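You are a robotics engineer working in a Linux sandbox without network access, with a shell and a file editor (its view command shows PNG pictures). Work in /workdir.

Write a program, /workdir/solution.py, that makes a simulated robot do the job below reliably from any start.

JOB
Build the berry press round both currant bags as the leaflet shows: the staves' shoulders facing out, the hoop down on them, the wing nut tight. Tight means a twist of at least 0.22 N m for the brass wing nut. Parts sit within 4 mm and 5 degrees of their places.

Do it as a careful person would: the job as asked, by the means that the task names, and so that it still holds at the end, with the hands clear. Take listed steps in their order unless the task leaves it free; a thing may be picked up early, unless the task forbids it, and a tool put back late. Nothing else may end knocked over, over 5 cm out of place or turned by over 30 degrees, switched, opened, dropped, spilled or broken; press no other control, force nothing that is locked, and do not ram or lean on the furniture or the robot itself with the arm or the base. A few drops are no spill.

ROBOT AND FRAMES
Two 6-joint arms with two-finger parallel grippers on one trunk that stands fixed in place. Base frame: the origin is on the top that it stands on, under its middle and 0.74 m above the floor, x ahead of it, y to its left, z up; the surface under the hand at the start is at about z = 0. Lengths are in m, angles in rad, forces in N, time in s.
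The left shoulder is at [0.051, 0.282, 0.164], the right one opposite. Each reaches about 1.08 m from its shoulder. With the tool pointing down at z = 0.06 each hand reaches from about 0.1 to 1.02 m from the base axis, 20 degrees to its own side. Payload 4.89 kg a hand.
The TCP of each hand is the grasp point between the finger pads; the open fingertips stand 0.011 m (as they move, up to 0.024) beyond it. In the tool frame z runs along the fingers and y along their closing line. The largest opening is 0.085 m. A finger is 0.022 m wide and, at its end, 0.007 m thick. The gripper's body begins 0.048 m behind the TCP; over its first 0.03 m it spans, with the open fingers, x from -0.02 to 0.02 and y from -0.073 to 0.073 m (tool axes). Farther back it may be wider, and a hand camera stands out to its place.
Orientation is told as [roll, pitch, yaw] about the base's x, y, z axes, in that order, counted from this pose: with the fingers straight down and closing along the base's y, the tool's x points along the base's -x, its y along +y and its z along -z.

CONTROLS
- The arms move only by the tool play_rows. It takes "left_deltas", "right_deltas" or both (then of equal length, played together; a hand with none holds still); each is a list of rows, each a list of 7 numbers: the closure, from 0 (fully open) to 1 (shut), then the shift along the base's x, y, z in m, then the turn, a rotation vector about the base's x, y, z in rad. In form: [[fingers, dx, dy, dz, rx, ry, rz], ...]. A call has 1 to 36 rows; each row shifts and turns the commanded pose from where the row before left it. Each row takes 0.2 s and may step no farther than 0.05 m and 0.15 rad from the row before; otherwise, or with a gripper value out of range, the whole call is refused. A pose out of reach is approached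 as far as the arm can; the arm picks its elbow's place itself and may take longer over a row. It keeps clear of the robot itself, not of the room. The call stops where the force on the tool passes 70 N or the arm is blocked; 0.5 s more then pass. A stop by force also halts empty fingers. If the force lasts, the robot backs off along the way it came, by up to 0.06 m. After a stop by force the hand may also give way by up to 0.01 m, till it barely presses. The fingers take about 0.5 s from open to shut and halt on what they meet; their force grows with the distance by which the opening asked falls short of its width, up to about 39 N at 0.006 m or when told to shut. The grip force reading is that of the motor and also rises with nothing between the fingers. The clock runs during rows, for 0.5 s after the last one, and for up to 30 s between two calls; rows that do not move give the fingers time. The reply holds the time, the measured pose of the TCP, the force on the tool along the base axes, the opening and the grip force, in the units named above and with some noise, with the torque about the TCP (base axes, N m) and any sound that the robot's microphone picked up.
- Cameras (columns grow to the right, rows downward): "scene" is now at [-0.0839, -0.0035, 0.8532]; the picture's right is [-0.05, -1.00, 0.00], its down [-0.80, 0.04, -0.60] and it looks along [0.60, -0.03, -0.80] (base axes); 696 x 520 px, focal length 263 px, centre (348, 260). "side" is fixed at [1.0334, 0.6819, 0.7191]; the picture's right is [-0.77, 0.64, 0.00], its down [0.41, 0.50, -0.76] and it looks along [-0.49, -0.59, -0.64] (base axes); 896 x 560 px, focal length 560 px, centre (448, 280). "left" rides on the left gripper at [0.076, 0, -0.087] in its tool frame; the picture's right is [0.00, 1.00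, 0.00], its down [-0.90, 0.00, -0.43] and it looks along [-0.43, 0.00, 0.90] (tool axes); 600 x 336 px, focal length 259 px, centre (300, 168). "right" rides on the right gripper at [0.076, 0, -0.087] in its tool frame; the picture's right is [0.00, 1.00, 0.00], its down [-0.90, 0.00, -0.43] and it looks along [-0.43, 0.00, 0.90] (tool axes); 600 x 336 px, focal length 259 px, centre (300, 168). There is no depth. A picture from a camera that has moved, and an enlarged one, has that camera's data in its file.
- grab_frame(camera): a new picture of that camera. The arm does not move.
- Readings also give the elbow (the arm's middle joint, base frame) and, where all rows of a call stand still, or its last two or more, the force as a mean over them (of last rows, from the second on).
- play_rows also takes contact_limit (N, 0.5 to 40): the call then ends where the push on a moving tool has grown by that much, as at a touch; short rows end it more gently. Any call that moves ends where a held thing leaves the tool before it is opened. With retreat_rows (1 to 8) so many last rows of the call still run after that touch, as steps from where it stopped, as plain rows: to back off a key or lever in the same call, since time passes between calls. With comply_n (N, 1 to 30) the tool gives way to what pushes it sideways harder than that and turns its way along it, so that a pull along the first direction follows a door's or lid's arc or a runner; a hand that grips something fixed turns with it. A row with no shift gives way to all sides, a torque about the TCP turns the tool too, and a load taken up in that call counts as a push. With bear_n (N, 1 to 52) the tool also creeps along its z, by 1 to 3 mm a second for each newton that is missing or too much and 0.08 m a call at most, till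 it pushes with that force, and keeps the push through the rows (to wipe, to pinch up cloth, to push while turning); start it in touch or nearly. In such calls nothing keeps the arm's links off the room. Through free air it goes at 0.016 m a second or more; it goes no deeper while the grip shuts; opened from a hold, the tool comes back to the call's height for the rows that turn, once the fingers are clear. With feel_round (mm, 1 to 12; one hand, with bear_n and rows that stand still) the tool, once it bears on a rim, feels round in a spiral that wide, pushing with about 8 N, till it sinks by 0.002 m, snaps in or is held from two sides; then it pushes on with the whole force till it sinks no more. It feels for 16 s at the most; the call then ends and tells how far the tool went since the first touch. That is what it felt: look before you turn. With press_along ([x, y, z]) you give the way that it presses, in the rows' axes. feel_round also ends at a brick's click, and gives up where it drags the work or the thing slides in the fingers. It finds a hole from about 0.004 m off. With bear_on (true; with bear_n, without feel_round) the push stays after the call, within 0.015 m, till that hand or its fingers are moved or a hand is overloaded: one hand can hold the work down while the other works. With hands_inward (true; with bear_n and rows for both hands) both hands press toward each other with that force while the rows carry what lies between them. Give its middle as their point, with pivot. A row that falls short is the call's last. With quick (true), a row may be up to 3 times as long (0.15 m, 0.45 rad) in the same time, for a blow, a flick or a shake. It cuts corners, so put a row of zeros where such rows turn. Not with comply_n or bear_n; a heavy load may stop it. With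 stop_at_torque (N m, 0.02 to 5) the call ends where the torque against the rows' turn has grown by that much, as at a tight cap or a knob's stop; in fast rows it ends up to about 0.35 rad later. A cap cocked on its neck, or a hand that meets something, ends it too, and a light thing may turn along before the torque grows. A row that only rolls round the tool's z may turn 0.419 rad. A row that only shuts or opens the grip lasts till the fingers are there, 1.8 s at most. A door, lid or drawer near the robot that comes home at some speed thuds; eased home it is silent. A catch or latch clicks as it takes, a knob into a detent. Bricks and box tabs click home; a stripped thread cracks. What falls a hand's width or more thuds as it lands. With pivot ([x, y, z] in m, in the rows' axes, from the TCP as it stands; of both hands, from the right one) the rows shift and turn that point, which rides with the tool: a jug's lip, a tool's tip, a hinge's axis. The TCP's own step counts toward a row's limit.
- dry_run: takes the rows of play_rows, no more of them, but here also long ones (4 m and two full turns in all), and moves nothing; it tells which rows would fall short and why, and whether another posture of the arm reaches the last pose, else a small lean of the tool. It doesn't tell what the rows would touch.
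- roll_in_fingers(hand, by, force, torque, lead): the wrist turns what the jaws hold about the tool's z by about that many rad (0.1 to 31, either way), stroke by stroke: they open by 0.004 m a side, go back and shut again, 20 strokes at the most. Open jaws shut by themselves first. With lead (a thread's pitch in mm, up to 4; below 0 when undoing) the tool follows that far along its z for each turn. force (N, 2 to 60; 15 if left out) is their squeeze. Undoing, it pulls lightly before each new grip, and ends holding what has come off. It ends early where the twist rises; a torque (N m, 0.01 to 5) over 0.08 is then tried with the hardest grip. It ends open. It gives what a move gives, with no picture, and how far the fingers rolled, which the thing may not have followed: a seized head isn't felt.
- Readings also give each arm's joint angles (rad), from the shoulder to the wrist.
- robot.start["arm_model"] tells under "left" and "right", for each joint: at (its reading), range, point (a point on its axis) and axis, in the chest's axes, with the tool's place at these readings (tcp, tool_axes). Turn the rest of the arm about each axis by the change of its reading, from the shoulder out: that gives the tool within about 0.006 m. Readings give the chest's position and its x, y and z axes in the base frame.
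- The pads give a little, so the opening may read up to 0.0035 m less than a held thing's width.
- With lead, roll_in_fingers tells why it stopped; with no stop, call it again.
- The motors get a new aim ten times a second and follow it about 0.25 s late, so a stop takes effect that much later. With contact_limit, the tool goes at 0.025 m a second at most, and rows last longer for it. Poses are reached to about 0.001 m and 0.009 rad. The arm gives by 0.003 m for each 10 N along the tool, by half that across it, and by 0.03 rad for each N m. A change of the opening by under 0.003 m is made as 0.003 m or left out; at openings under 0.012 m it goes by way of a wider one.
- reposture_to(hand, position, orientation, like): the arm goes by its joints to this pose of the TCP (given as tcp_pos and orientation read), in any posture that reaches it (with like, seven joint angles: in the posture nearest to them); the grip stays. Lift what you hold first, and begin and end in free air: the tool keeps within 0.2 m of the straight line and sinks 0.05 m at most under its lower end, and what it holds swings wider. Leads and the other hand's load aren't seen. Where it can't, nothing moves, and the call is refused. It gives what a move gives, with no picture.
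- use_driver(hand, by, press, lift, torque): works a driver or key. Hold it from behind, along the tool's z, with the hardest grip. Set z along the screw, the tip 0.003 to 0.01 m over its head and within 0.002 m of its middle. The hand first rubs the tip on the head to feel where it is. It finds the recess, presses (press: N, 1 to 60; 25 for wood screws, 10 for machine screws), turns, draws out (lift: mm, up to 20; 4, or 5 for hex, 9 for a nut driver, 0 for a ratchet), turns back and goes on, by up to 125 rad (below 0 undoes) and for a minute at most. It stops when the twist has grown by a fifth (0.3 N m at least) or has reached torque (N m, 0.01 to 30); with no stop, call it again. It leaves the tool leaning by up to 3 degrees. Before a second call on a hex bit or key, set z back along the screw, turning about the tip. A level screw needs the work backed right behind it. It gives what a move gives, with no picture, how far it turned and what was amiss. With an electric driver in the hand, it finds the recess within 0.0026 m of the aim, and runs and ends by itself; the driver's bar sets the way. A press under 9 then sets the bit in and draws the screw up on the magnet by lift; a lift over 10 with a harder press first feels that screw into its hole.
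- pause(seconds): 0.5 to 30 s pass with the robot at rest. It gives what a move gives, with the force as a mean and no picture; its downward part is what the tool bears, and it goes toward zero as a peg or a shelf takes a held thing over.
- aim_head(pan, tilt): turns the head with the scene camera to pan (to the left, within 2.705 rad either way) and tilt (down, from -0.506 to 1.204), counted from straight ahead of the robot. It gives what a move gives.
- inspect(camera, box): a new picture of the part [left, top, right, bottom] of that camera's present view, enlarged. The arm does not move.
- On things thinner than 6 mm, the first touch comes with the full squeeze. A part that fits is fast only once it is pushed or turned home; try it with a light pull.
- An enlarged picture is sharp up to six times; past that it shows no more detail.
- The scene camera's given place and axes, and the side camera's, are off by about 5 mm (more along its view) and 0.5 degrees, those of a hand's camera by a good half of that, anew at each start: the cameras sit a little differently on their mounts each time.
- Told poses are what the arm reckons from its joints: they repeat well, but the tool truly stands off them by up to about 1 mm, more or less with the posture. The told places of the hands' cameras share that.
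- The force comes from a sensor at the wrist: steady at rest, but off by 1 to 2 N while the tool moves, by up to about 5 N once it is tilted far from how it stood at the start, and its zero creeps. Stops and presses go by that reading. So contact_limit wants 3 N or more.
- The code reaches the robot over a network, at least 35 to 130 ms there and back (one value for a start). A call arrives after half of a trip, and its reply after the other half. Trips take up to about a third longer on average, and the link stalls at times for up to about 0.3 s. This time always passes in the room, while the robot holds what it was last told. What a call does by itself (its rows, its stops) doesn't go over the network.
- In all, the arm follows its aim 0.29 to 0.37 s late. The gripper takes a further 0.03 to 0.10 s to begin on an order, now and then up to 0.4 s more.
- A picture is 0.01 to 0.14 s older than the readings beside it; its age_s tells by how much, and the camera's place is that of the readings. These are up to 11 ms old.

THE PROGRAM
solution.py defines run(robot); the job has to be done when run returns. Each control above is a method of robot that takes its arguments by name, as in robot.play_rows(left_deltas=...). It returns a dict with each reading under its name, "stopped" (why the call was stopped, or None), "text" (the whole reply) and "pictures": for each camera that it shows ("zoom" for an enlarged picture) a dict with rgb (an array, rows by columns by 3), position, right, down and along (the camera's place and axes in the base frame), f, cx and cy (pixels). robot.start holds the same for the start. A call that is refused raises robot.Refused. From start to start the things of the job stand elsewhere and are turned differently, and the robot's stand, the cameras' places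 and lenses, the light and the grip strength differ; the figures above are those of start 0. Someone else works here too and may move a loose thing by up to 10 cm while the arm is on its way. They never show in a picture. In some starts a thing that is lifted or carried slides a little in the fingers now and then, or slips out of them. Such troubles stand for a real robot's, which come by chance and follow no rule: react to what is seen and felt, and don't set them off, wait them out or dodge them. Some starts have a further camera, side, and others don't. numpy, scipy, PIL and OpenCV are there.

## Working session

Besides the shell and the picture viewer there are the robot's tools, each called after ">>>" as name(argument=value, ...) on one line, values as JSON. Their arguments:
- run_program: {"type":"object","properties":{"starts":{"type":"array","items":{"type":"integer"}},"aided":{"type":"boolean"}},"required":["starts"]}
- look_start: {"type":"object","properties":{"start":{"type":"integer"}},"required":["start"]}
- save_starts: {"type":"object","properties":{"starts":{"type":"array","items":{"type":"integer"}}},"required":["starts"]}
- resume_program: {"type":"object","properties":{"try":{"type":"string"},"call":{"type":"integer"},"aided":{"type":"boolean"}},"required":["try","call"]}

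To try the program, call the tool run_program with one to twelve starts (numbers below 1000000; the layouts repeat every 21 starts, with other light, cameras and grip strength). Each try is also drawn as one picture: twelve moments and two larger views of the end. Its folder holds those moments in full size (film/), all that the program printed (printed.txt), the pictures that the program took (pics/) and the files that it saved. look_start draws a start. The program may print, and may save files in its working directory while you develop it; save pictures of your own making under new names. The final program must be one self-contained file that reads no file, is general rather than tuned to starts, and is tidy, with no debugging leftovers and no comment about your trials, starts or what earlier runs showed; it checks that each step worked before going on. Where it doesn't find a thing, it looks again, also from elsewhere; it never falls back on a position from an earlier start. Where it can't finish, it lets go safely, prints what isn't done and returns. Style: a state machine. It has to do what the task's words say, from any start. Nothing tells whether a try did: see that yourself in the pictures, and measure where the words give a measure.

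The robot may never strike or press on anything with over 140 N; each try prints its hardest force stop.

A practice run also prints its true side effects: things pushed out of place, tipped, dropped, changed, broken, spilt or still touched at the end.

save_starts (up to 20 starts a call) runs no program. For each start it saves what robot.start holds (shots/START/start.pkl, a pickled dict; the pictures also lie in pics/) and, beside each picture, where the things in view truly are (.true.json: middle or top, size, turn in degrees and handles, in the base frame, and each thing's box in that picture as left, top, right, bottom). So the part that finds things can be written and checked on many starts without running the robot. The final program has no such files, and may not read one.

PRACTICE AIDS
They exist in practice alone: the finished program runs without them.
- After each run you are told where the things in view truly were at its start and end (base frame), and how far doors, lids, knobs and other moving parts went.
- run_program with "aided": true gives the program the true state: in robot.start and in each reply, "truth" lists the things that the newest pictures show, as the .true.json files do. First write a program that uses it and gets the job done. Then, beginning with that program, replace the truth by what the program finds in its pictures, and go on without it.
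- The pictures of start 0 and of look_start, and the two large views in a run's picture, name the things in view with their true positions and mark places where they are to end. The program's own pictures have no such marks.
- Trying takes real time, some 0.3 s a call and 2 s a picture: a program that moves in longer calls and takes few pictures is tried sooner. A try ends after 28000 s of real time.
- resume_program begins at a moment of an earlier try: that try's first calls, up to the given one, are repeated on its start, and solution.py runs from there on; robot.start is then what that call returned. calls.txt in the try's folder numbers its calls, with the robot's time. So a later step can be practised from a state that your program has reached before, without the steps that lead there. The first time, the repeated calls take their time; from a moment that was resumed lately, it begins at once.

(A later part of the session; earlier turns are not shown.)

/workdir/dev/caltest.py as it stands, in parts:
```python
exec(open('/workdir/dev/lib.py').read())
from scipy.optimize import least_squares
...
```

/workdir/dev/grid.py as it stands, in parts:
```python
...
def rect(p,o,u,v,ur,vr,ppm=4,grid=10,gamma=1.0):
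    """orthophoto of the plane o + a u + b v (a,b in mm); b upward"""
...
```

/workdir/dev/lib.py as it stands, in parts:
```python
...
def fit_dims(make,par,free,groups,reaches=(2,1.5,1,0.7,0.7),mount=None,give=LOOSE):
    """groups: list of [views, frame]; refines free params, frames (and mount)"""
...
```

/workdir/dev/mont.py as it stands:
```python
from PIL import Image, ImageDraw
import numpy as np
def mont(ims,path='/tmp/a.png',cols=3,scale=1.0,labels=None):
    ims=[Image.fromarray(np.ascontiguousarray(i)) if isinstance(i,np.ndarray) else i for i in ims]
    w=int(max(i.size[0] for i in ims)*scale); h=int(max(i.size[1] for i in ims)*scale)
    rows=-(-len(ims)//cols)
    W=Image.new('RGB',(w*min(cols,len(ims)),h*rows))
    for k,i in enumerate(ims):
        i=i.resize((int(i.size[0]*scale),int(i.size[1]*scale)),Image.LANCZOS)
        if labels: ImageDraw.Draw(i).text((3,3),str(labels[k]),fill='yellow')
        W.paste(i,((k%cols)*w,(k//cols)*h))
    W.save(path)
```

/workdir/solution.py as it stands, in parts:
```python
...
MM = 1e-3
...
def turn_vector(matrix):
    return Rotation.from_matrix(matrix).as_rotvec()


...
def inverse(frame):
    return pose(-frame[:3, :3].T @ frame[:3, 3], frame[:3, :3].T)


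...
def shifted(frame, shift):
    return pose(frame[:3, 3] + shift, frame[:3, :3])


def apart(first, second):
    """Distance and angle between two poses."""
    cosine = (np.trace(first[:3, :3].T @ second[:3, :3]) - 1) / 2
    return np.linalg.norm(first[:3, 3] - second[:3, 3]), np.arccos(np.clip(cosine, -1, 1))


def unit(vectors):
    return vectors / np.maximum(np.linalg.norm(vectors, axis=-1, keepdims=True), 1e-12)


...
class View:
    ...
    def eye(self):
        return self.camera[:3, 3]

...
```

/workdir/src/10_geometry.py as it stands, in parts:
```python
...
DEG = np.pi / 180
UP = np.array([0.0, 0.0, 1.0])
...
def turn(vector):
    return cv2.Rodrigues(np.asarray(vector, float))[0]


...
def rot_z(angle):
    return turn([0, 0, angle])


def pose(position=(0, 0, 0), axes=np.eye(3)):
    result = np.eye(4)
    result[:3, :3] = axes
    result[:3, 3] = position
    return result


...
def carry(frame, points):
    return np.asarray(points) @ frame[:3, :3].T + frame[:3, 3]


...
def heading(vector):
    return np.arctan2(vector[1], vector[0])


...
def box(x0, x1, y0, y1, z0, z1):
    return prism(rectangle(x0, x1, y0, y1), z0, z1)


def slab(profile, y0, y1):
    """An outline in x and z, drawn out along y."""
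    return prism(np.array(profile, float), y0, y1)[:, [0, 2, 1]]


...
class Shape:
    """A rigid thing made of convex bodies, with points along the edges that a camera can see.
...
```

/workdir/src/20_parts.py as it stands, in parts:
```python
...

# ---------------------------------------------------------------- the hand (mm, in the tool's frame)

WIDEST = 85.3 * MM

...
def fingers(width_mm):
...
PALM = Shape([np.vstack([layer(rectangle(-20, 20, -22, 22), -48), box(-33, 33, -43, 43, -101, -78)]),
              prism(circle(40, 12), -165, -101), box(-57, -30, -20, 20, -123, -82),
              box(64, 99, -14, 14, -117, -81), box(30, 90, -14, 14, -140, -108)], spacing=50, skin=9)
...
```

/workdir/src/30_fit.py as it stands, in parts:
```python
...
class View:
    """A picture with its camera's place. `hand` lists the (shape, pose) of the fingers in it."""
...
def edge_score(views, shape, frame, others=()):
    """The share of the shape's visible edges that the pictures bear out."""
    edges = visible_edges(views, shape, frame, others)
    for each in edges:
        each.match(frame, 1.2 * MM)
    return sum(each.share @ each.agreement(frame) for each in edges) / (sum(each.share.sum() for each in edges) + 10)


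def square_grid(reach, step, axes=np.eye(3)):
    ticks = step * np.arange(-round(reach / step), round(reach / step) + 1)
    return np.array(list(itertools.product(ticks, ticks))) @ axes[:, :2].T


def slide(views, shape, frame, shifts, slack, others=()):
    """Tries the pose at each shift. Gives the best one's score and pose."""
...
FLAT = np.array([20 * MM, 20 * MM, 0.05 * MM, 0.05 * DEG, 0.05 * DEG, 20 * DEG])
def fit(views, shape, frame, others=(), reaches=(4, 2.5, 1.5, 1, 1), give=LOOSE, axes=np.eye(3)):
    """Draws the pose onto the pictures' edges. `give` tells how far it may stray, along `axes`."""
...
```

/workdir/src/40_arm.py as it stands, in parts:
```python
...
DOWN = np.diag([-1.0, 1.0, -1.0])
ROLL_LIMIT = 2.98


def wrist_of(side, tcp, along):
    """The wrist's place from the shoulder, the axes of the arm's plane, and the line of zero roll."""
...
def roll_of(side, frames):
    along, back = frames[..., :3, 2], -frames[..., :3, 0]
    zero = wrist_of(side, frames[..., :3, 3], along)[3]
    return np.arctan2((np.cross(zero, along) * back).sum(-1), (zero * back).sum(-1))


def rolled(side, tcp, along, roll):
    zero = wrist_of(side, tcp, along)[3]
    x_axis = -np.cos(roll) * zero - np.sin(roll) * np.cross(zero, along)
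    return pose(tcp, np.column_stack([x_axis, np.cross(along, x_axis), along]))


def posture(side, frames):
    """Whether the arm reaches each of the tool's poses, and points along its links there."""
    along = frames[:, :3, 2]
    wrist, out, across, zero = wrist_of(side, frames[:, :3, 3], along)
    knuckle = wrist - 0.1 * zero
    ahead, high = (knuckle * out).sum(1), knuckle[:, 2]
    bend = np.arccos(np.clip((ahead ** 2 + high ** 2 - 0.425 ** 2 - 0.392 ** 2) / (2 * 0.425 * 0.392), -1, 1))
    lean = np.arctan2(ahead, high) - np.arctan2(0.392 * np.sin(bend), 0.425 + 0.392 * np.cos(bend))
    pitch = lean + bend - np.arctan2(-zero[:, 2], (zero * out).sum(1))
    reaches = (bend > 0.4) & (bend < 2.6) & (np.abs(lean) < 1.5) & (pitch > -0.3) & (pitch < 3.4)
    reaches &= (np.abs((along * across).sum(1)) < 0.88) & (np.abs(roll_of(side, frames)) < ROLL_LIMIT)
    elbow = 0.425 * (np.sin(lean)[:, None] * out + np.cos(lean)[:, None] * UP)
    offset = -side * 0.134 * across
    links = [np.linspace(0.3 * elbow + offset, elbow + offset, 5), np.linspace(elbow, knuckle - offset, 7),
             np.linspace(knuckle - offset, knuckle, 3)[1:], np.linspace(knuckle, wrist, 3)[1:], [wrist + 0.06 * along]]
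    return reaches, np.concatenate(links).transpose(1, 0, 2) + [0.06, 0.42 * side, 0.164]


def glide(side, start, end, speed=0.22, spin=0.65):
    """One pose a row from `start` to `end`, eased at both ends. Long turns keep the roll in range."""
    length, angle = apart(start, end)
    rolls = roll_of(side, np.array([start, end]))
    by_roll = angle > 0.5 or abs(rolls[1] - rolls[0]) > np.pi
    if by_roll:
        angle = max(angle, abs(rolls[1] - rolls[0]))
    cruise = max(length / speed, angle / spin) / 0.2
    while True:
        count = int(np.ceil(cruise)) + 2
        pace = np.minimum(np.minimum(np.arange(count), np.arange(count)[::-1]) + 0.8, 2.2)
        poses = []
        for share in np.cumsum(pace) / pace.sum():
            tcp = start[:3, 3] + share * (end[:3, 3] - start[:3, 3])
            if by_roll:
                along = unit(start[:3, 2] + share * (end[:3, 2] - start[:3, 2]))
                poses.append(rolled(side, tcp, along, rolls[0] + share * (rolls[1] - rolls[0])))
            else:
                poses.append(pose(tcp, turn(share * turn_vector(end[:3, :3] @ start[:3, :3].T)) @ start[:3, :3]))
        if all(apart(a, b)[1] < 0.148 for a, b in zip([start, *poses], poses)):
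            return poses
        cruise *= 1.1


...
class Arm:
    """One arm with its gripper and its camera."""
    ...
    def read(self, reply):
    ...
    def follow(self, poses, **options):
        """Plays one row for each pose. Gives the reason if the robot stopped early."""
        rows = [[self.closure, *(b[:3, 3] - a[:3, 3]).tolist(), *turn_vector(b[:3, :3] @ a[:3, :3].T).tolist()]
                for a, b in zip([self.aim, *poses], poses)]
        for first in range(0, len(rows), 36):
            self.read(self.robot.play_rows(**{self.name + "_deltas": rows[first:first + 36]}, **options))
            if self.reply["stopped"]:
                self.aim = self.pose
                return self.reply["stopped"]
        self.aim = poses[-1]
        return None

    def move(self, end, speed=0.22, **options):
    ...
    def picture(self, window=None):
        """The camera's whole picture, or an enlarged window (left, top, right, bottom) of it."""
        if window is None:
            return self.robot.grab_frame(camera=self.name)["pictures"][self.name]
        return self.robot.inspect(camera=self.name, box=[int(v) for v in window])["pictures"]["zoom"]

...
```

View /tmp/a.png

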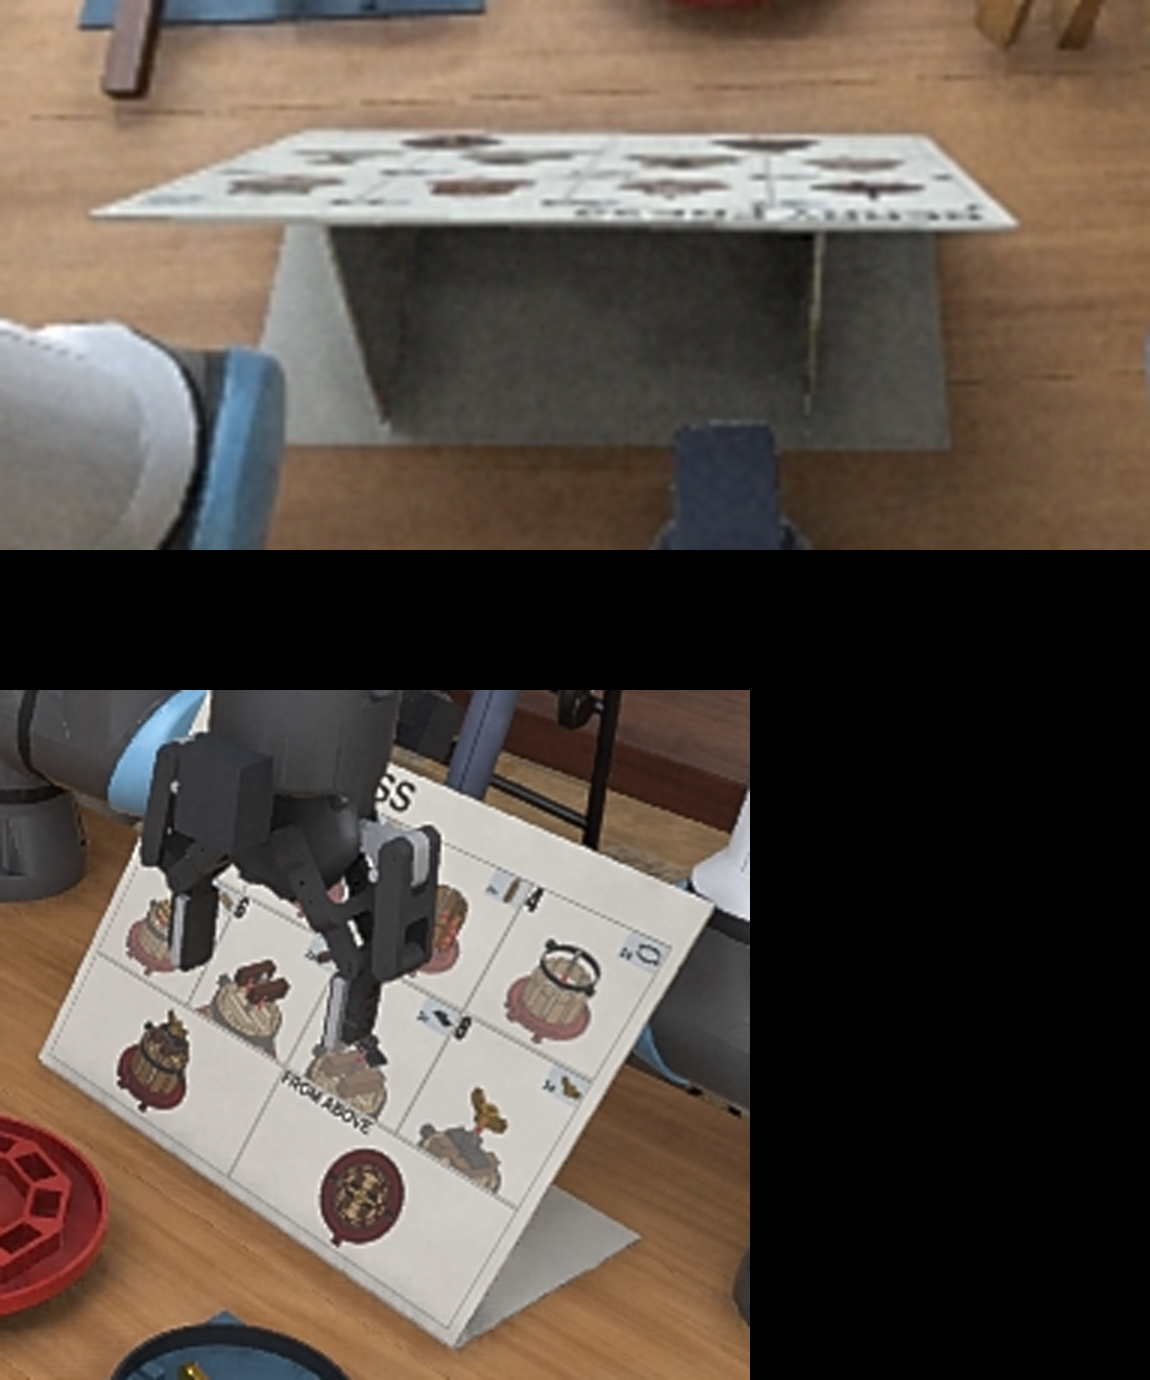

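```bash
cd /workdir; cat > dev/leaf.py <<'E'
exec(open('/workdir/dev/lib.py').read())
def make(p):
    return dict(bodies=[slab([(0,0),(-p['b'],p['h']),(-p['b']-2,p['h']-1),(-2,0)],-p['w'],p['w']),box(-p['f'],-2,-p['w'],p['w'],0,1.5)],spacing=8,skin=20)
par=dict(b=137,h=268,w=210,f=190)
L=Shape(**make(par))
out={}
def find(v):
    best=max((slide([v],L,pose([0.27,0,0],rot_z(a*DEG)),square_grid(0.13,0.005),0.004) for a in range(-30,31,2)),key=lambda t:t[0])
    return best
if __name__=='__main__':
  G=[]
  for k in range(20):
    s=pickle.load(open(f'/workdir/shots/{k}/start.pkl','rb')); v=View(s['pictures']['scene'])
    sc,F=find(v); F=fit([v],L,F,reaches=(8,5,3,3),give=FLAT)
    vs=[v]+([View(s['pictures']['side'])] if 'side' in s['pictures'] else [])
    print(k,round(sc,2),F[:3,3],round(heading(F[:,0])/DEG,1),round(edge_score([v],L,F),2),'corners',carry(F,np.array([[-.137,.21,.268],[-.137,-.21,.268]]))[:,:2].ravel())
    out[k]=F; G.append([vs,F])
  pickle.dump(out,open('/workdir/dev/leaf.pkl','wb'))
  par,_=fit_dims(make,par,['b','h','w','f'],G,reaches=(8,6,4,3),give=FLAT)
E
python dev/leaf.py; ls runs/007_start1/film
```

```text
0 0.69 [0.2658 0.0674 0.    ] -1.8 0.41 corners [ 0.1355  0.2817  0.1221 -0.1381]
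1 0.66 [ 0.281   0.0806 -0.    ] -8.5 0.53 corners [ 0.1766  0.3085  0.1146 -0.1069]
2 0.81 [0.2628 0.0251 0.    ] 4.6 0.43 corners [ 0.1096  0.2236  0.1429 -0.1951]
3 0.78 [ 0.2721  0.0122 -0.    ] -7.5 0.63 corners [ 0.1636  0.2382  0.1091 -0.1783]
4 0.72 [ 0.2727 -0.0124 -0.    ] 2.5 0.63 corners [ 0.1267  0.1914  0.145  -0.2282]
5 0.72 [0.2864 0.0043 0.    ] 3.7 0.63 corners [ 0.1361  0.2051  0.1633 -0.2141]
6 0.82 [0.2824 0.025  0.0001] 3.5 0.62 corners [ 0.1327  0.2264  0.1582 -0.1929]
7 0.82 [0.2851 0.0869 0.    ] 4.3 0.57 corners [ 0.1327  0.286   0.1641 -0.1328]
8 0.77 [ 0.2645 -0.0812 -0.    ] -3.6 0.61 corners [ 0.1411  0.137   0.1145 -0.2821]
9 0.78 [ 0.2653 -0.0247  0.    ] 4.7 0.61 corners [ 0.1116  0.1734  0.1459 -0.2452]
10 0.75 [ 0.2844 -0.0331  0.    ] -7.2 0.62 corners [ 0.1746  0.1923  0.1223 -0.2245]
11 0.8 [ 0.2739 -0.0037  0.    ] 0.3 0.65 corners [ 0.1359  0.2057  0.1378 -0.2143]
12 0.77 [0.2693 0.0783 0.    ] 1.7 0.54 corners [ 0.1263  0.2842  0.1385 -0.1356]
13 0.73 [ 0.2716 -0.0284  0.    ] -3.5 0.57 corners [ 0.1478  0.1896  0.122  -0.2296]
14 0.7 [ 0.2817 -0.1028  0.    ] -3.3 0.58 corners [ 0.1568  0.1147  0.1329 -0.3046]
15 0.83 [ 0.2774 -0.0637  0.    ] -4.3 0.62 corners [ 0.1565  0.156   0.125  -0.2628]
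16 0.78 [0.2477 0.0326 0.    ] 1.2 0.59 corners [ 0.1062  0.2397  0.1151 -0.1802]
17 0.71 [ 0.2832  0.1279 -0.    ] 1.3 0.47 corners [ 0.1417  0.3349  0.1509 -0.085 ]
18 0.72 [ 0.2555 -0.1013  0.    ] 1.2 0.57 corners [ 0.1141  0.1057  0.123  -0.3142]
19 0.73 [ 0.261  0.102 -0.   ] 1.6 0.56 corners [ 0.1182  0.3081  0.1299 -0.1117]
rms 0.846 {'b': 142.93, 'h': 267.51, 'w': 210.0, 'f': 195.01}
00_0s.png
01_7s.png
02_18s.png
03_24s.png
04_30s.png
05_48s.png
06_55s.png
07_67s.png
08_72s.png
09_79s.png
10_94s.png
11_99s.png
```

```bash
cd /workdir; cat > /tmp/t.py <<'E'
__name__='x'
exec(open('/workdir/dev/leaf.py').read())
LF=pickle.load(open('/workdir/dev/leaf.pkl','rb'))
sheet=np.array([[-0.143*t,y,0.2675*t] for t in np.linspace(0,1,30) for y in np.linspace(-.21,.21,43)])
def gap(side,frames,F):
    ok,links=posture(side,frames)
    a,b=links[:,0],links[:,4]; a0=b+(a-b)/0.7
    P=np.linspace(a0,a0+(b-a0)*0.6,20).transpose(1,0,2)
    d=cKDTree(carry(F,sheet)).query(P)[0].min(1)-0.055
    return np.where(ok,d,-1)
for k in range(20):
    T=json.load(open(f'/workdir/shots/{k}/pics/000_scene.true.json'))['things']
    s=pickle.load(open(f'/workdir/shots/{k}/start.pkl','rb'))
    row=[]
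    for t in T:
        c=np.array(t['centre']); side=1 if ('board' in t['name'] or 'block' in t['name']) else -1
        if 'base' in t['name']: continue
        c[2]=t['foot_top_z'][1]+0.005
        fr=np.array([rolled(side,c,turn(np.array([np.cos(a),np.sin(a),0])*l*DEG)@-UP,0) for l in (0,20,35) for a in np.arange(0,6.28,0.5236)])
        g=gap(side,fr,LF[k])
        if g[0]<0.005: row.append(f"{t['name'].split()[-1]}({c[0]:.2f},{c[1]:.2f}) {g[0]*1e3:.0f}/{g[:24].max()*1e3:.0f}/{g.max()*1e3:.0f}")
    st=[gap(sd,pose(s[n+'_tcp_pos'],DOWN)[None],LF[k])[0]*1e3 for sd,n in ((1,'left'),(-1,'right'))]
    print(k,LF[k][:2,3],'start gap',np.round(st),row)
s=pickle.load(open(f'/workdir/shots/1/start.pkl','rb'))
from PIL import Image
ims=[]
for f in sorted(glob.glob('/workdir/runs/007_start1/film/*.png')):
    p=dict(s['pictures']['scene']); p['rgb']=np.array(Image.open(f).convert('RGB'))
    v=View(p); sc,F=find(v); F=fit([v],L,F,reaches=(8,5,3,3),give=FLAT); print(f[-12:],p['rgb'].shape,round(sc,2),F[:2,3],round(heading(F[:,0])/DEG,1))
E
python /tmp/t.py
```

```text
0 [0.2658 0.0674] start gap [ 34. 113.] ['board(0.65,0.36) -42/-34/-27', 'block(0.66,0.46) -32/-24/-17', 'board(0.61,0.23) -23/-9/-5']
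1 [0.281  0.0806] start gap [ 41. 140.] ['board(0.59,0.39) -12/-0/1']
2 [0.2628 0.0251] start gap [49. 82.] ['stave(0.32,-0.37) -1000/65/68', 'board(0.66,0.23) 3/9/13']
3 [0.2721 0.0122] start gap [48. 68.] ['stave(0.30,-0.32) -1000/75/89']
4 [ 0.2727 -0.0124] start gap [58. 46.] ['stave(0.31,-0.24) -1000/92/108']
5 [0.2864 0.0043] start gap [43. 84.] []
6 [0.2824 0.025 ] start gap [54. 55.] ['board(0.63,0.06) -2/8/8']
7 [0.2851 0.0869] start gap [ 63. 141.] ['board(0.58,0.57) -27/-18/-11', 'block(0.42,0.54) -25/-5/9', 'board(0.65,0.34) -47/-37/-33']
8 [ 0.2645 -0.0812] start gap [103.  43.] ['stave(0.40,-0.47) -45/-24/-1', 'stave(0.54,-0.29) -23/-3/4', 'stave(0.52,-0.49) -36/-26/-16', 'stave(0.62,-0.45) -39/-32/-27', 'stave(0.35,-0.34) 3/29/40', 'stave(0.47,-0.30) -8/14/23', 'bag(0.62,-0.23) -36/-20/-14', 'bag(0.52,-0.38) -42/-27/-21']
9 [ 0.2653 -0.0247] start gap [79. 45.] ['stave(0.47,-0.46) 3/12/23', 'bag(0.55,-0.47) 4/15/25']
10 [ 0.2844 -0.0331] start gap [82. 43.] []
11 [ 0.2739 -0.0037] start gap [70. 36.] []
12 [0.2693 0.0783] start gap [ 26. 124.] ['stave(0.31,-0.27) -1000/142/145', 'board(0.59,0.46) -36/-28/-22', 'block(0.37,0.44) -1000/-22/-7', 'board(0.65,0.23) -37/-24/-20']
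13 [ 0.2716 -0.0284] start gap [61. 44.] ['stave(0.31,-0.23) -1000/79/88']
14 [ 0.2817 -0.1028] start gap [149.  36.] ['stave(0.57,-0.53) -47/-37/-30', 'stave(0.31,-0.43) -1000/-21/-1', 'stave(0.51,-0.46) -43/-26/-17', 'stave(0.55,-0.29) -5/13/21', 'bag(0.58,-0.18) -1/16/21', 'bag(0.55,-0.38) -31/-13/-7']
15 [ 0.2774 -0.0637] start gap [88. 33.] ['stave(0.41,-0.43) -17/2/14', 'stave(0.53,-0.27) 0/18/25', 'stave(0.51,-0.45) -20/-12/-2', 'stave(0.47,-0.37) -11/8/17', 'stave(0.47,-0.31) 2/23/32', 'bag(0.60,-0.20) -13/1/4', 'block(0.37,0.42) -1000/95/112', 'bag(0.61,-0.45) -18/-11/-5']
16 [0.2477 0.0326] start gap [24. 56.] ['board(0.58,0.43) 2/9/15', 'block(0.39,0.45) 4/23/35', 'board(0.65,0.26) -11/-4/0']
17 [0.2832 0.1279] start gap [ 16. 154.] ['stave(0.30,-0.35) -1000/162/170', 'board(0.65,0.55) -51/-48/-48', 'block(0.50,0.54) -49/-49/-46', 'board(0.61,0.33) -33/-19/-15']
18 [ 0.2555 -0.1013] start gap [128.  25.] ['stave(0.50,-0.47) -50/-35/-26', 'stave(0.31,-0.45) -1000/-38/-14', 'stave(0.40,-0.35) -3/23/36', 'stave(0.62,-0.49) -53/-48/-48', 'stave(0.62,-0.43) -50/-46/-39', 'stave(0.47,-0.30) -1/21/31', 'bag(0.66,-0.25) -40/-24/-20', 'bag(0.55,-0.29) -24/-6/1']
19 [0.261 0.102] start gap [ 41. 123.] ['stave(0.31,-0.35) -1000/135/137', 'board(0.61,0.47) -48/-48/-45', 'block(0.40,0.51) -49/-28/-8', 'board(0.66,0.26) -50/-37/-33']
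lm/00_0s.png (400, 640, 3) 0.51 [ 0.2396 -0.12  ] 2.7
lm/01_7s.png (400, 640, 3) 0.49 [ 0.2394 -0.1187] 2.7
m/02_18s.png (400, 640, 3) 0.5 [ 0.3554 -0.128 ] -8.4
m/03_24s.png (400, 640, 3) 0.49 [ 0.2394 -0.1185] 2.7
m/04_30s.png (400, 640, 3) 0.51 [ 0.2393 -0.1181] 2.7
m/05_48s.png (400, 640, 3) 0.49 [ 0.2394 -0.1183] 2.8
m/06_55s.png (400, 640, 3) 0.5 [ 0.2394 -0.1186] 2.7
m/07_67s.png (400, 640, 3) 0.49 [ 0.2397 -0.1242] 2.8
m/08_72s.png (400, 640, 3) 0.49 [ 0.2394 -0.1189] 2.8
m/09_79s.png (400, 640, 3) 0.49 [ 0.2394 -0.1187] 2.8
m/10_94s.png (400, 640, 3) 0.5 [ 0.2393 -0.1184] 2.8
m/11_99s.png (400, 640, 3) 0.53 [ 0.2396 -0.1199] 2.7
```

```bash
cd /workdir; cat > /tmp/t.py <<'E'
exec(open('/workdir/dev/lib.py').read())
from PIL import Image
fs=sorted(glob.glob('/workdir/runs/007_start1/film/*.png'))
mont([np.array(Image.open(fs[i]).convert('RGB'))[170:350,130:430] for i in (0,1,6,7,8,11)],cols=3,scale=1.7,labels=[fs[i][-9:] for i in (0,1,6,7,8,11)])
E
python /tmp/t.py
```

```text
(no output)
```

View /tmp/a.png

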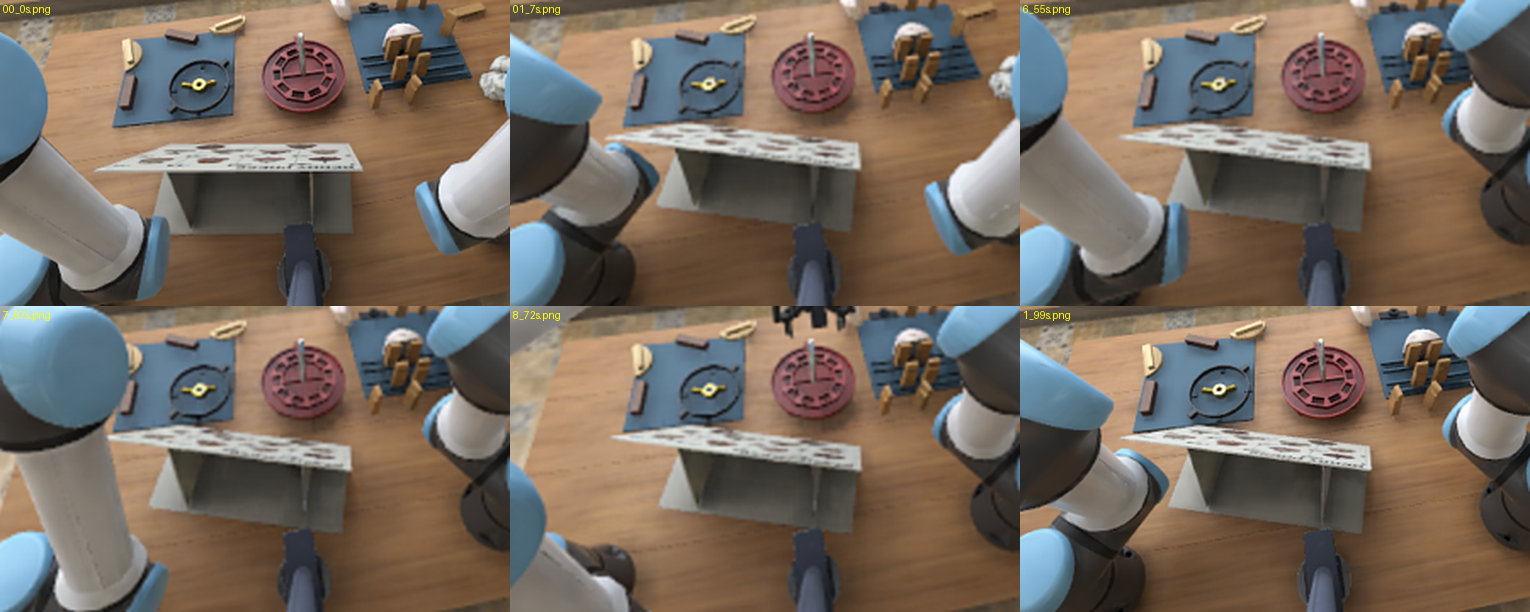

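```bash
cd /workdir
cat > /tmp/t.py <<'E'
exec(open('/workdir/dev/lib.py').read())
S=pickle.load(open('/workdir/runs/007_start1/survey.pkl','rb'))
def st(r):
    t=r['tiles']; p=dict(t[0]); p['rgb']=np.vstack([np.hstack([t[0]['rgb'],t[1]['rgb']]),np.hstack([t[2]['rgb'],t[3]['rgb']])]); return p
a=rect(st(S['left']['survey'][0]),[0,0,0.008],[0,1,0],[-1,0,0],(100,440),(-660,-350),ppm=2.2,grid=20,gamma=0.7)
b=rect(st(S['right']['survey'][1]),[0,0,0.008],[0,1,0],[-1,0,0],(-520,-180),(-660,-350),ppm=2.2,grid=20,gamma=0.7)
mont([a,b],cols=2)
E
python /tmp/t.py
```

```text
(no output)
```

View /tmp/a.png

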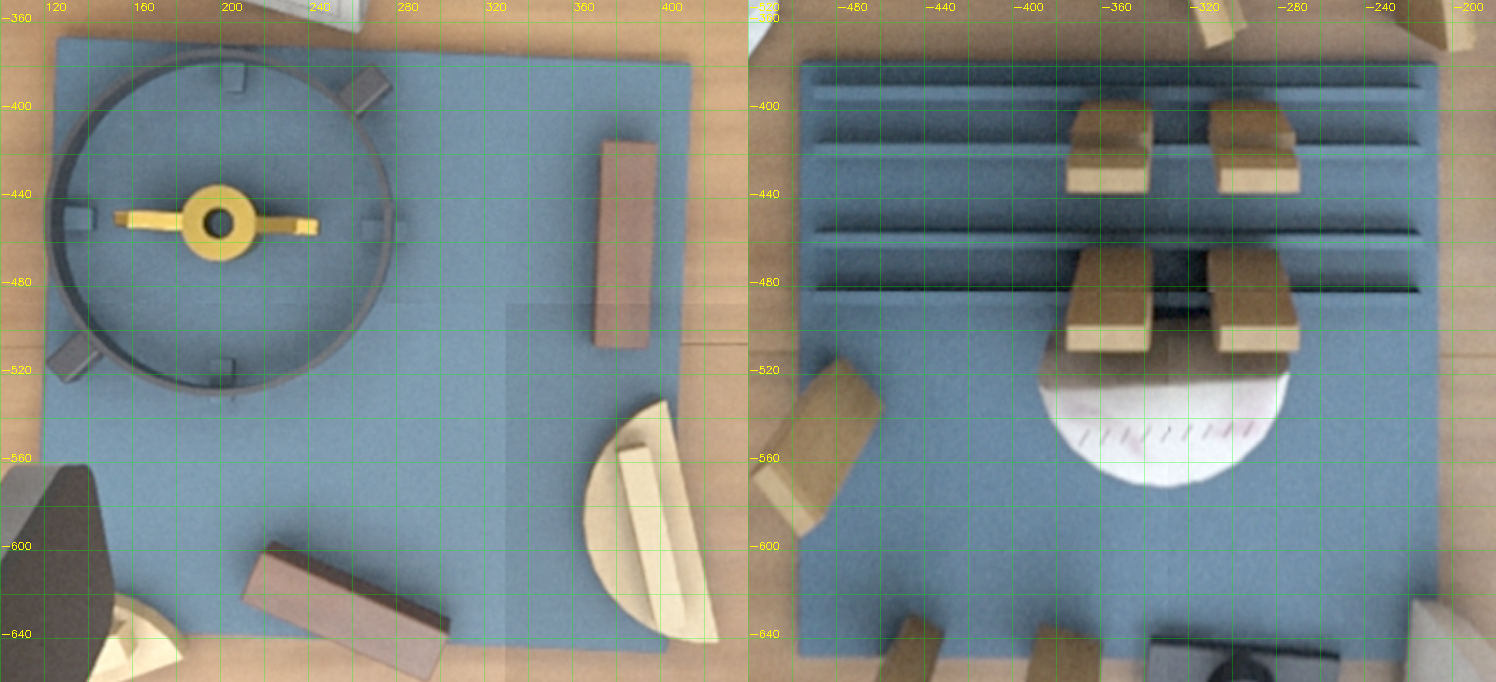

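```bash
cd /workdir; python - <<'E'
s=open('src/40_arm.py').read()
a=s.index('def posture(');b=s.index('def glide(')
s=s[:a]+'''def posture(side, frames):
    """Whether the arm reaches each of the tool's poses, and the middles of the balls that fill its links."""
    along = frames[:, :3, 2]
    wrist, out, across, zero = wrist_of(side, frames[:, :3, 3], along)
    knuckle = wrist - 0.1 * zero
    ahead, high = (knuckle * out).sum(1), knuckle[:, 2]
    bend = np.arccos(np.clip((ahead ** 2 + high ** 2 - 0.425 ** 2 - 0.392 ** 2) / (2 * 0.425 * 0.392), -1, 1))
    lean = np.arctan2(ahead, high) - np.arctan2(0.392 * np.sin(bend), 0.425 + 0.392 * np.cos(bend))
    pitch = lean + bend - np.arctan2(-zero[:, 2], (zero * out).sum(1))
    reaches = (bend > 0.4) & (bend < 2.7) & (np.abs(lean) < 1.5) & (pitch > -0.3) & (pitch < 3.4) & (ahead > 0.02)
    reaches &= (np.abs((along * across).sum(1)) < 0.88) & (np.abs(roll_of(side, frames)) < ROLL_LIMIT)
    elbow = 0.425 * (np.sin(lean)[:, None] * out + np.cos(lean)[:, None] * UP)
    offset = -side * 0.134 * across
    balls = [[0.8 * offset, 1.12 * offset], np.linspace(1.03 * offset, elbow + 1.03 * offset, 12)[1:],
             np.linspace(elbow, knuckle - offset, 8), [knuckle - offset / 2, knuckle, (knuckle + wrist) / 2, wrist],
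             [wrist + 0.07 * along, wrist + 0.14 * along, wrist + 0.21 * along]]
    return reaches, np.concatenate(balls).transpose(1, 0, 2) + [0.06, 0.42 * side, 0.164]


'''+s[b:]
s=s.replace('''ROLL_LIMIT = 2.98
''','''ROLL_LIMIT = 2.98
BALLS = np.array([0.065, 0.068] + [0.057] * 11 + [0.055] * 8 + [0.065] * 4 + [0.06, 0.1, 0.075])
UPPER_ARM, LINKS = slice(0, 13), slice(0, -3)
''')
s=s.replace('''        self.aim = poses[-1]
        return None
''','''        shift, angle = apart(self.pose, poses[-1])
        astray = (shift > 2.5 * MM or angle > 2 * DEG) and np.linalg.norm(self.force) < 8
        self.aim = self.pose if astray else poses[-1]
        return None
''')
open('src/40_arm.py','w').write(s)
s=open('src/20_parts.py').read()
s=s.replace('''

# ---------------------------------------------------------------- the hand''','''
LEAFLET = Shape([slab([(0, 0), (-143, 267.5), (-145, 266.5), (-2, 0)], -210, 210), box(-195, -2, -210, 210, 0, 1.5)],
                spacing=8, skin=8)
MAT = box(-135, 135, -145, 145, 0, 8)


# ---------------------------------------------------------------- the hand''')
open('src/20_parts.py','w').write(s)
E
cat > src/45_room.py <<'E'


# ---------------------------------------------------------------- what stands in the hand's way

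CORNER, CELLS = np.array([0.0, -0.85]), np.array([850, 1700])
MARGINS = np.array([1, 2, 3.5, 6, 10]) * MM
TRAVEL_MARGIN = 20 * MM


class Thing:
    """A shape at a known pose."""

    def __init__(self, shape, frame):
        self.shape, self.frame = shape, frame
        self._drawn_at, self._patches = None, {}

    @property
    def middle(self):
        return carry(self.frame, self.shape.middle)

    def patches(self, margin):
        """The heights of its bodies, grown by the margin, each with its window in the height map."""
        if self._drawn_at is not self.frame:
            self._drawn_at, self._patches = self.frame, {}
        if margin not in self._patches:
            self._patches[margin] = [self._patch(solid, margin) for solid in self.shape.solids]
        return self._patches[margin]

    def _patch(self, solid, margin):
        corners = carry(self.frame, solid.corners)
        low, high = (np.clip((end[:2] - CORNER) / MM, 0, CELLS).astype(int)
                     for end in (corners.min(0) - margin, corners.max(0) + margin + MM))
        x, y = (CORNER[k] + MM * (np.arange(low[k], high[k], dtype=np.float32) + 0.5) for k in (0, 1))
        top = np.full((len(x), len(y)), corners[:, 2].max() + margin, np.float32)
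        bottom = np.full_like(top, -1)
        for nx, ny, nz, offset in solid.planes @ inverse(self.frame):
            height = (margin - offset - nx * x[:, None] - ny * y) / (nz if abs(nz) > 1e-6 else 1e-6)
            np.minimum(top, height, out=top) if nz > -1e-6 else np.maximum(bottom, height, out=bottom)
        return np.s_[low[0]:high[0], low[1]:high[1]], np.where(top >= bottom, top, 0)


class Ground:
    """The table and some things on it, as height maps. What is clear of them stays so on the way up."""

    def __init__(self, things):
        self.things, self._maps, self._tree = list(things), {}, None

    def heights(self, points, margin=0.0):
        if margin not in self._maps:
            heights = self._maps[margin] = np.full(CELLS, margin, np.float32)
            for thing in self.things:
                for window, patch in thing.patches(margin):
                    np.maximum(heights[window], patch, out=heights[window])
        cells = np.clip((points[..., :2] - CORNER) / MM, 0, CELLS - 1).astype(int)
        return self._maps[margin][cells[..., 0], cells[..., 1]]

    def depth(self, points, margin):
        """How far each set of points would have to rise to keep the margin."""
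        return (self.heights(points, margin) - points[..., 2]).max(-1)

    def clearance(self, points):
        """The widest of the standard margins that each set of points keeps, or 0."""
        kept, open_sets = np.zeros(len(points)), np.arange(len(points))
        for margin in MARGINS:
            open_sets = open_sets[self.depth(points[open_sets], margin) <= 0]
            kept[open_sets] = margin
        return kept

    def distance(self, points):
        if self._tree is None:
            self._tree = cKDTree(np.vstack([carry(thing.frame, thing.shape.skin) for thing in self.things]))
        return np.minimum(self._tree.query(points, distance_upper_bound=0.12)[0], points[..., 2])


def spread(frames, points):
    """The points as each of the frames carries them."""
    return points @ frames[:, :3, :3].transpose(0, 2, 1) + frames[:, None, :3, 3]


def hand_points(width):
    return np.vstack([fingers(round(min(width, WIDEST) / MM)).skin, PALM.skin])


def arm_fits(arm, frames, ground):
    """For each tool pose: is it in reach, with the links clear of the things, the hand and the other arm?"""
    fits, balls = posture(arm.side, frames)
    fits &= (ground.distance(balls[:, LINKS]) > BALLS[LINKS] + 2 * MM).all(1)
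    own = np.linalg.norm(spread(frames, PALM.corners)[:, :, None] - balls[:, None, UPPER_ARM], axis=3)
    others = np.linalg.norm(balls[:, :, None] - posture(-arm.side, arm.other.pose[None])[1][0], axis=3)
    return fits & (own > BALLS[UPPER_ARM] + 0.02).all((1, 2)) & (others > BALLS[:, None] + BALLS + 0.02).all((1, 2))


def route(arm, ground, start, end, points):
    """Row by row from start to end: straight if that is clear, else up, across and down. None if no way is."""
    def at_least(frame, level):
        return shifted(frame, UP * max(level - frame[2, 3], 0))

    def lowest_level(stops):
        frames = np.array([frame for a, b in zip(stops, stops[1:]) for frame in glide(arm.side, a, b, 0.08, 0.4)])
        depth = ground.depth(spread(frames, points[::3]), TRAVEL_MARGIN)
        return (frames[:, 2, 3] + depth)[depth > 0].max(initial=0)

    middle = (start[:3, 3] + end[:3, 3]) / 2
    detours = [[]] + [[rolled(arm.side, np.array([x, middle[1], middle[2]]), -UP, roll_of(arm.side, end))] for x in (0.45, 0.55)]
    for extra, detour in itertools.product((0, 0.08, 0.16), detours):
        level = lowest_level([start, *detour, end])
        if extra:
            level = max(level, min(start[2, 3], end[2, 3])) + extra
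        stops = [start, *(at_least(frame, level) for frame in (start, *detour, end)), end]
        legs = [glide(arm.side, a, b) for a, b in zip(stops, stops[1:]) if sum(apart(a, b)) > 1e-5]
        frames = [frame for leg in legs for frame in leg] + [end]
        fits = arm_fits(arm, np.array(frames), ground)
        if fits[-1] and fits[fits.argmax():].all() and fits.argmax() < 6:
            return frames
    return None
E
cat > dev/collect.py <<'E'


import pickle
def run(robot):
    L, R = Arm(robot, "left"), Arm(robot, "right")
    L.other, R.other = R, L
    v = View(robot.start["pictures"]["scene"])
    sc, F = max((slide([v], LEAFLET, pose([0.27, 0, 0], rot_z(a * DEG)), square_grid(0.15, 0.005), 0.004) for a in range(-20, 21, 2)), key=lambda t: t[0])
    F = fit([v], LEAFLET, F, reaches=(8, 5, 3, 3), give=FLAT)
    print(sc, F[:3, 3], heading(F[:, 0]) / DEG)
    leaf = Thing(LEAFLET, F)
    ground = Ground([leaf, Thing(Shape([box(300, 750, -700, 700, 0, 200)], spacing=200, skin=30), np.eye(4))])
    def go(a, p, g=ground):
        r = route(a, g, a.aim, p, hand_points(a.width))
        print(a.name, "route", r and len(r), r and a.follow(r), np.round(a.pose[:3, 3] - p[:3, 3], 4), a.reply[a.name + "_joint angles"])
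    for a in (L, R):
        go(a, pose([0.40, 0.26 * a.side, 0.42], DOWN))
    off = carry(F, [-0.115, 0, 0.215])[1]
    a = R if off > 0 else L
    shift = -off / F[1, 1] * F[:3, 1]
    down = unit(F[:3, :3] @ [143, 0, -267.5])
    for along in (0.18, 0.14, 0.10):
        for lean in (0, 15, 30):
            for flip in (1, -1):
                z = np.cos(lean * DEG) * down - a.side * np.sin(lean * DEG) * F[:3, 1]
                y = flip * unit(np.cross(down, F[:3, 1]))
                g = pose(carry(F, [-0.144, a.side * along, 0.267]), np.column_stack([np.cross(y, z), y, z]))
                fr = np.array([shifted(g, -0.06 * z), g, shifted(g, shift)])
                rows = [[0, *(b[:3, 3] - c[:3, 3]).tolist(), *turn_vector(b[:3, :3] @ c[:3, :3].T).tolist()] for c, b in zip([a.aim, *fr], fr)]
                ok = arm_fits(a, fr, ground)
                print(along, lean, flip, ok, np.round(roll_of(a.side, fr), 2), robot.dry_run(**{a.name + "_deltas": rows})["text"][:260])
E
cat src/*.py dev/collect.py > solution.py
```

```text
(no output)
```

>>> run_program(starts=[17])

```text
start 17: the program ran to its end; ended at 8 s after 20 calls; force stops 0; side effects: none; picture: runs/008_start17/film.png
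truly, at the start (base frame, m): red press base middle [0.472, 0.1, 0.099], turned 90.0 degrees; oak press stave middle [0.305, -0.348, 0.009], turned 71.0 degrees; oak press stave middle [0.643, -0.045, 0.048], turned 100.0 degrees; oak press stave middle [0.347, -0.195, 0.048], turned -166.0 degrees; oak press stave middle [0.402, -0.149, 0.056], turned -180.0 degrees; oak press stave middle [0.402, -0.093, 0.056], turned -180.0 degrees; oak press stave middle [0.543, -0.241, 0.056], turned -53.0 degrees; oak press stave middle [0.577, -0.011, 0.009], turned -89.0 degrees; oak press stave middle [0.344, -0.072, 0.048], turned -139.0 degrees; oak press stave middle [0.467, -0.149, 0.056], turned 0.0 degrees; oak press stave middle [0.467, -0.093, 0.056], turned 0.0 degrees; muslin currant bag middle [0.557, -0.157, 0.043], turned 109.0 degrees; half-round press board middle [0.647, 0.545, 0.022], turned -118.0 degrees; dark press block middle [0.498, 0.539, 0.02], turned 157.0 degrees; muslin currant bag middle [0.564, -0.322, 0.043], turned -151.0 degrees; half-round press board middle [0.609, 0.333, 0.022], turned -90.0 degrees
truly, at the end (base frame, m): red press base middle [0.472, 0.1, 0.099], turned 90.0 degrees; oak press stave middle [0.305, -0.348, 0.009], turned 71.0 degrees; oak press stave middle [0.643, -0.045, 0.048], turned 100.0 degrees; oak press stave middle [0.347, -0.195, 0.048], turned -166.0 degrees; oak press stave middle [0.402, -0.149, 0.056], turned -180.0 degrees; oak press stave middle [0.402, -0.093, 0.056], turned -180.0 degrees; oak press stave middle [0.543, -0.241, 0.056], turned -53.0 degrees; oak press stave middle [0.577, -0.011, 0.009], turned -89.0 degrees; oak press stave middle [0.344, -0.072, 0.048], turned -139.0 degrees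; oak press stave middle [0.467, -0.149, 0.056], turned 0.0 degrees; oak press stave middle [0.467, -0.093, 0.056], turned 0.0 degrees; muslin currant bag middle [0.557, -0.157, 0.043], turned 109.0 degrees; half-round press board middle [0.647, 0.545, 0.022], turned -118.0 degrees; dark press block middle [0.498, 0.539, 0.02], turned 157.0 degrees; muslin currant bag middle [0.564, -0.322, 0.043], turned -151.0 degrees; half-round press board middle [0.609, 0.333, 0.022], turned -90.0 degrees
0.7171582330005073 [2.85590290e-01 1.23200091e-01 1.32300335e-06] -0.8741553185461357
left route 10 None [ 0.0002 -0.0005 -0.0002] [0.075, -0.311, 0.0, 1.641, 1.332, 1.569, 0.079]
right route 10 None [-0.0002 -0.0002 -0.0005] [0.075, -0.311, 0.0, 1.642, 1.333, 1.571, 0.075]
0.18 0 1 [ True  True  True] [-2.94 -2.85 -2.68] every row is in reach
0.18 0 -1 [ True  True  True] [0.2  0.29 0.46] every row is in reach
0.18 15 1 [ True  True  True] [-2.74 -2.67 -2.4 ] every row is in reach
0.18 15 -1 [ True  True  True] [0.4  0.48 0.74] every row is in reach
0.18 30 1 [ True  True False] [-2.53 -2.49 -1.77] right hand would fall short: row 3 (row 3: the arm can't take that pose from this posture; short by 0.011 m and 0.0 rad; no clear posture reaches the last pose from here; it does with the tool turned by [0.052, -0.227, -0.122] rad about the base axes)
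0.18 30 -1 [ True  True False] [0.62 0.65 1.37] right hand would fall short: row 3 (row 3: the arm can't take that pose from this posture; short by 0.011 m and 0.0 rad; no clear posture reaches the last pose from here; it does with the tool turned by [0.052, -0.227, -0.122] rad about the base axes)
0.14 0 1 [ True  True  True] [-2.96 -2.88 -2.75] every row is in reach
0.14 0 -1 [ True  True  True] [0.18 0.26 0.39] every row is in reach
0.14 15 1 [ True  True  True] [-2.78 -2.71 -2.52] every row is in reach
0.14 15 -1 [ True  True  True] [0.36 0.44 0.62] every row is in reach
0.14 30 1 [ True  True False] [-2.58 -2.54 -2.23] every row is in reach
0.14 30 -1 [ True  True False] [0.56 0.6  0.92] every row is in reach
0.1 0 1 [ True  True  True] [-2.97 -2.9  -2.8 ] every row is in reach
0.1 0 -1 [ True  True  True] [0.17 0.24 0.34] every row is in reach
0.1 15 1 [ True  True  True] [-2.8  -2.74 -2.6 ] every row is in reach
0.1 15 -1 [ True  True  True] [0.34 0.4  0.54] every row is in reach
0.1 30 1 [ True  True  True] [-2.63 -2.59 -2.39] every row is in reach
0.1 30 -1 [ True  True  True] [0.52 0.55 0.75] every row is in reach
```

```bash
cd /workdir; cat runs/008_start17/printed.txt | cut -c1-330
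```

```text
0.7171582330005073 [2.85590290e-01 1.23200091e-01 1.32300335e-06] -0.8741553185461357
left route 10 None [ 0.0002 -0.0005 -0.0002] [0.075, -0.311, 0.0, 1.641, 1.332, 1.569, 0.079]
right route 10 None [-0.0002 -0.0002 -0.0005] [0.075, -0.311, 0.0, 1.642, 1.333, 1.571, 0.075]
0.18 0 1 [ True  True  True] [-2.94 -2.85 -2.68] every row is in reach
0.18 0 -1 [ True  True  True] [0.2  0.29 0.46] every row is in reach
0.18 15 1 [ True  True  True] [-2.74 -2.67 -2.4 ] every row is in reach
0.18 15 -1 [ True  True  True] [0.4  0.48 0.74] every row is in reach
0.18 30 1 [ True  True False] [-2.53 -2.49 -1.77] right hand would fall short: row 3 (row 3: the arm can't take that pose from this posture; short by 0.011 m and 0.0 rad; no clear posture reaches the last pose from here; it does with the tool turned by [0.052, -0.227, -0.122] rad about the base axes)
0.18 30 -1 [ True  True False] [0.62 0.65 1.37] right hand would fall short: row 3 (row 3: the arm can't take that pose from this posture; short by 0.011 m and 0.0 rad; no clear posture reaches the last pose from here; it does with the tool turned by [0.052, -0.227, -0.122] rad about the base axes)
0.14 0 1 [ True  True  True] [-2.96 -2.88 -2.75] every row is in reach
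0.14 0 -1 [ True  True  True] [0.18 0.26 0.39] every row is in reach
0.14 15 1 [ True  True  True] [-2.78 -2.71 -2.52] every row is in reach
0.14 15 -1 [ True  True  True] [0.36 0.44 0.62] every row is in reach
0.14 30 1 [ True  True False] [-2.58 -2.54 -2.23] every row is in reach
0.14 30 -1 [ True  True False] [0.56 0.6  0.92] every row is in reach
0.1 0 1 [ True  True  True] [-2.97 -2.9  -2.8 ] every row is in reach
0.1 0 -1 [ True  True  True] [0.17 0.24 0.34] every row is in reach
0.1 15 1 [ True  True  True] [-2.8  -2.74 -2.6 ] every row is in reach
0.1 15 -1 [ True  True  True] [0.34 0.4  0.54] every row is in reach
0.1 30 1 [ True  True  True] [-2.63 -2.59 -2.39] every row is in reach
0.1 30 -1 [ True  True  True] [0.52 0.55 0.75] every row is in reach
```

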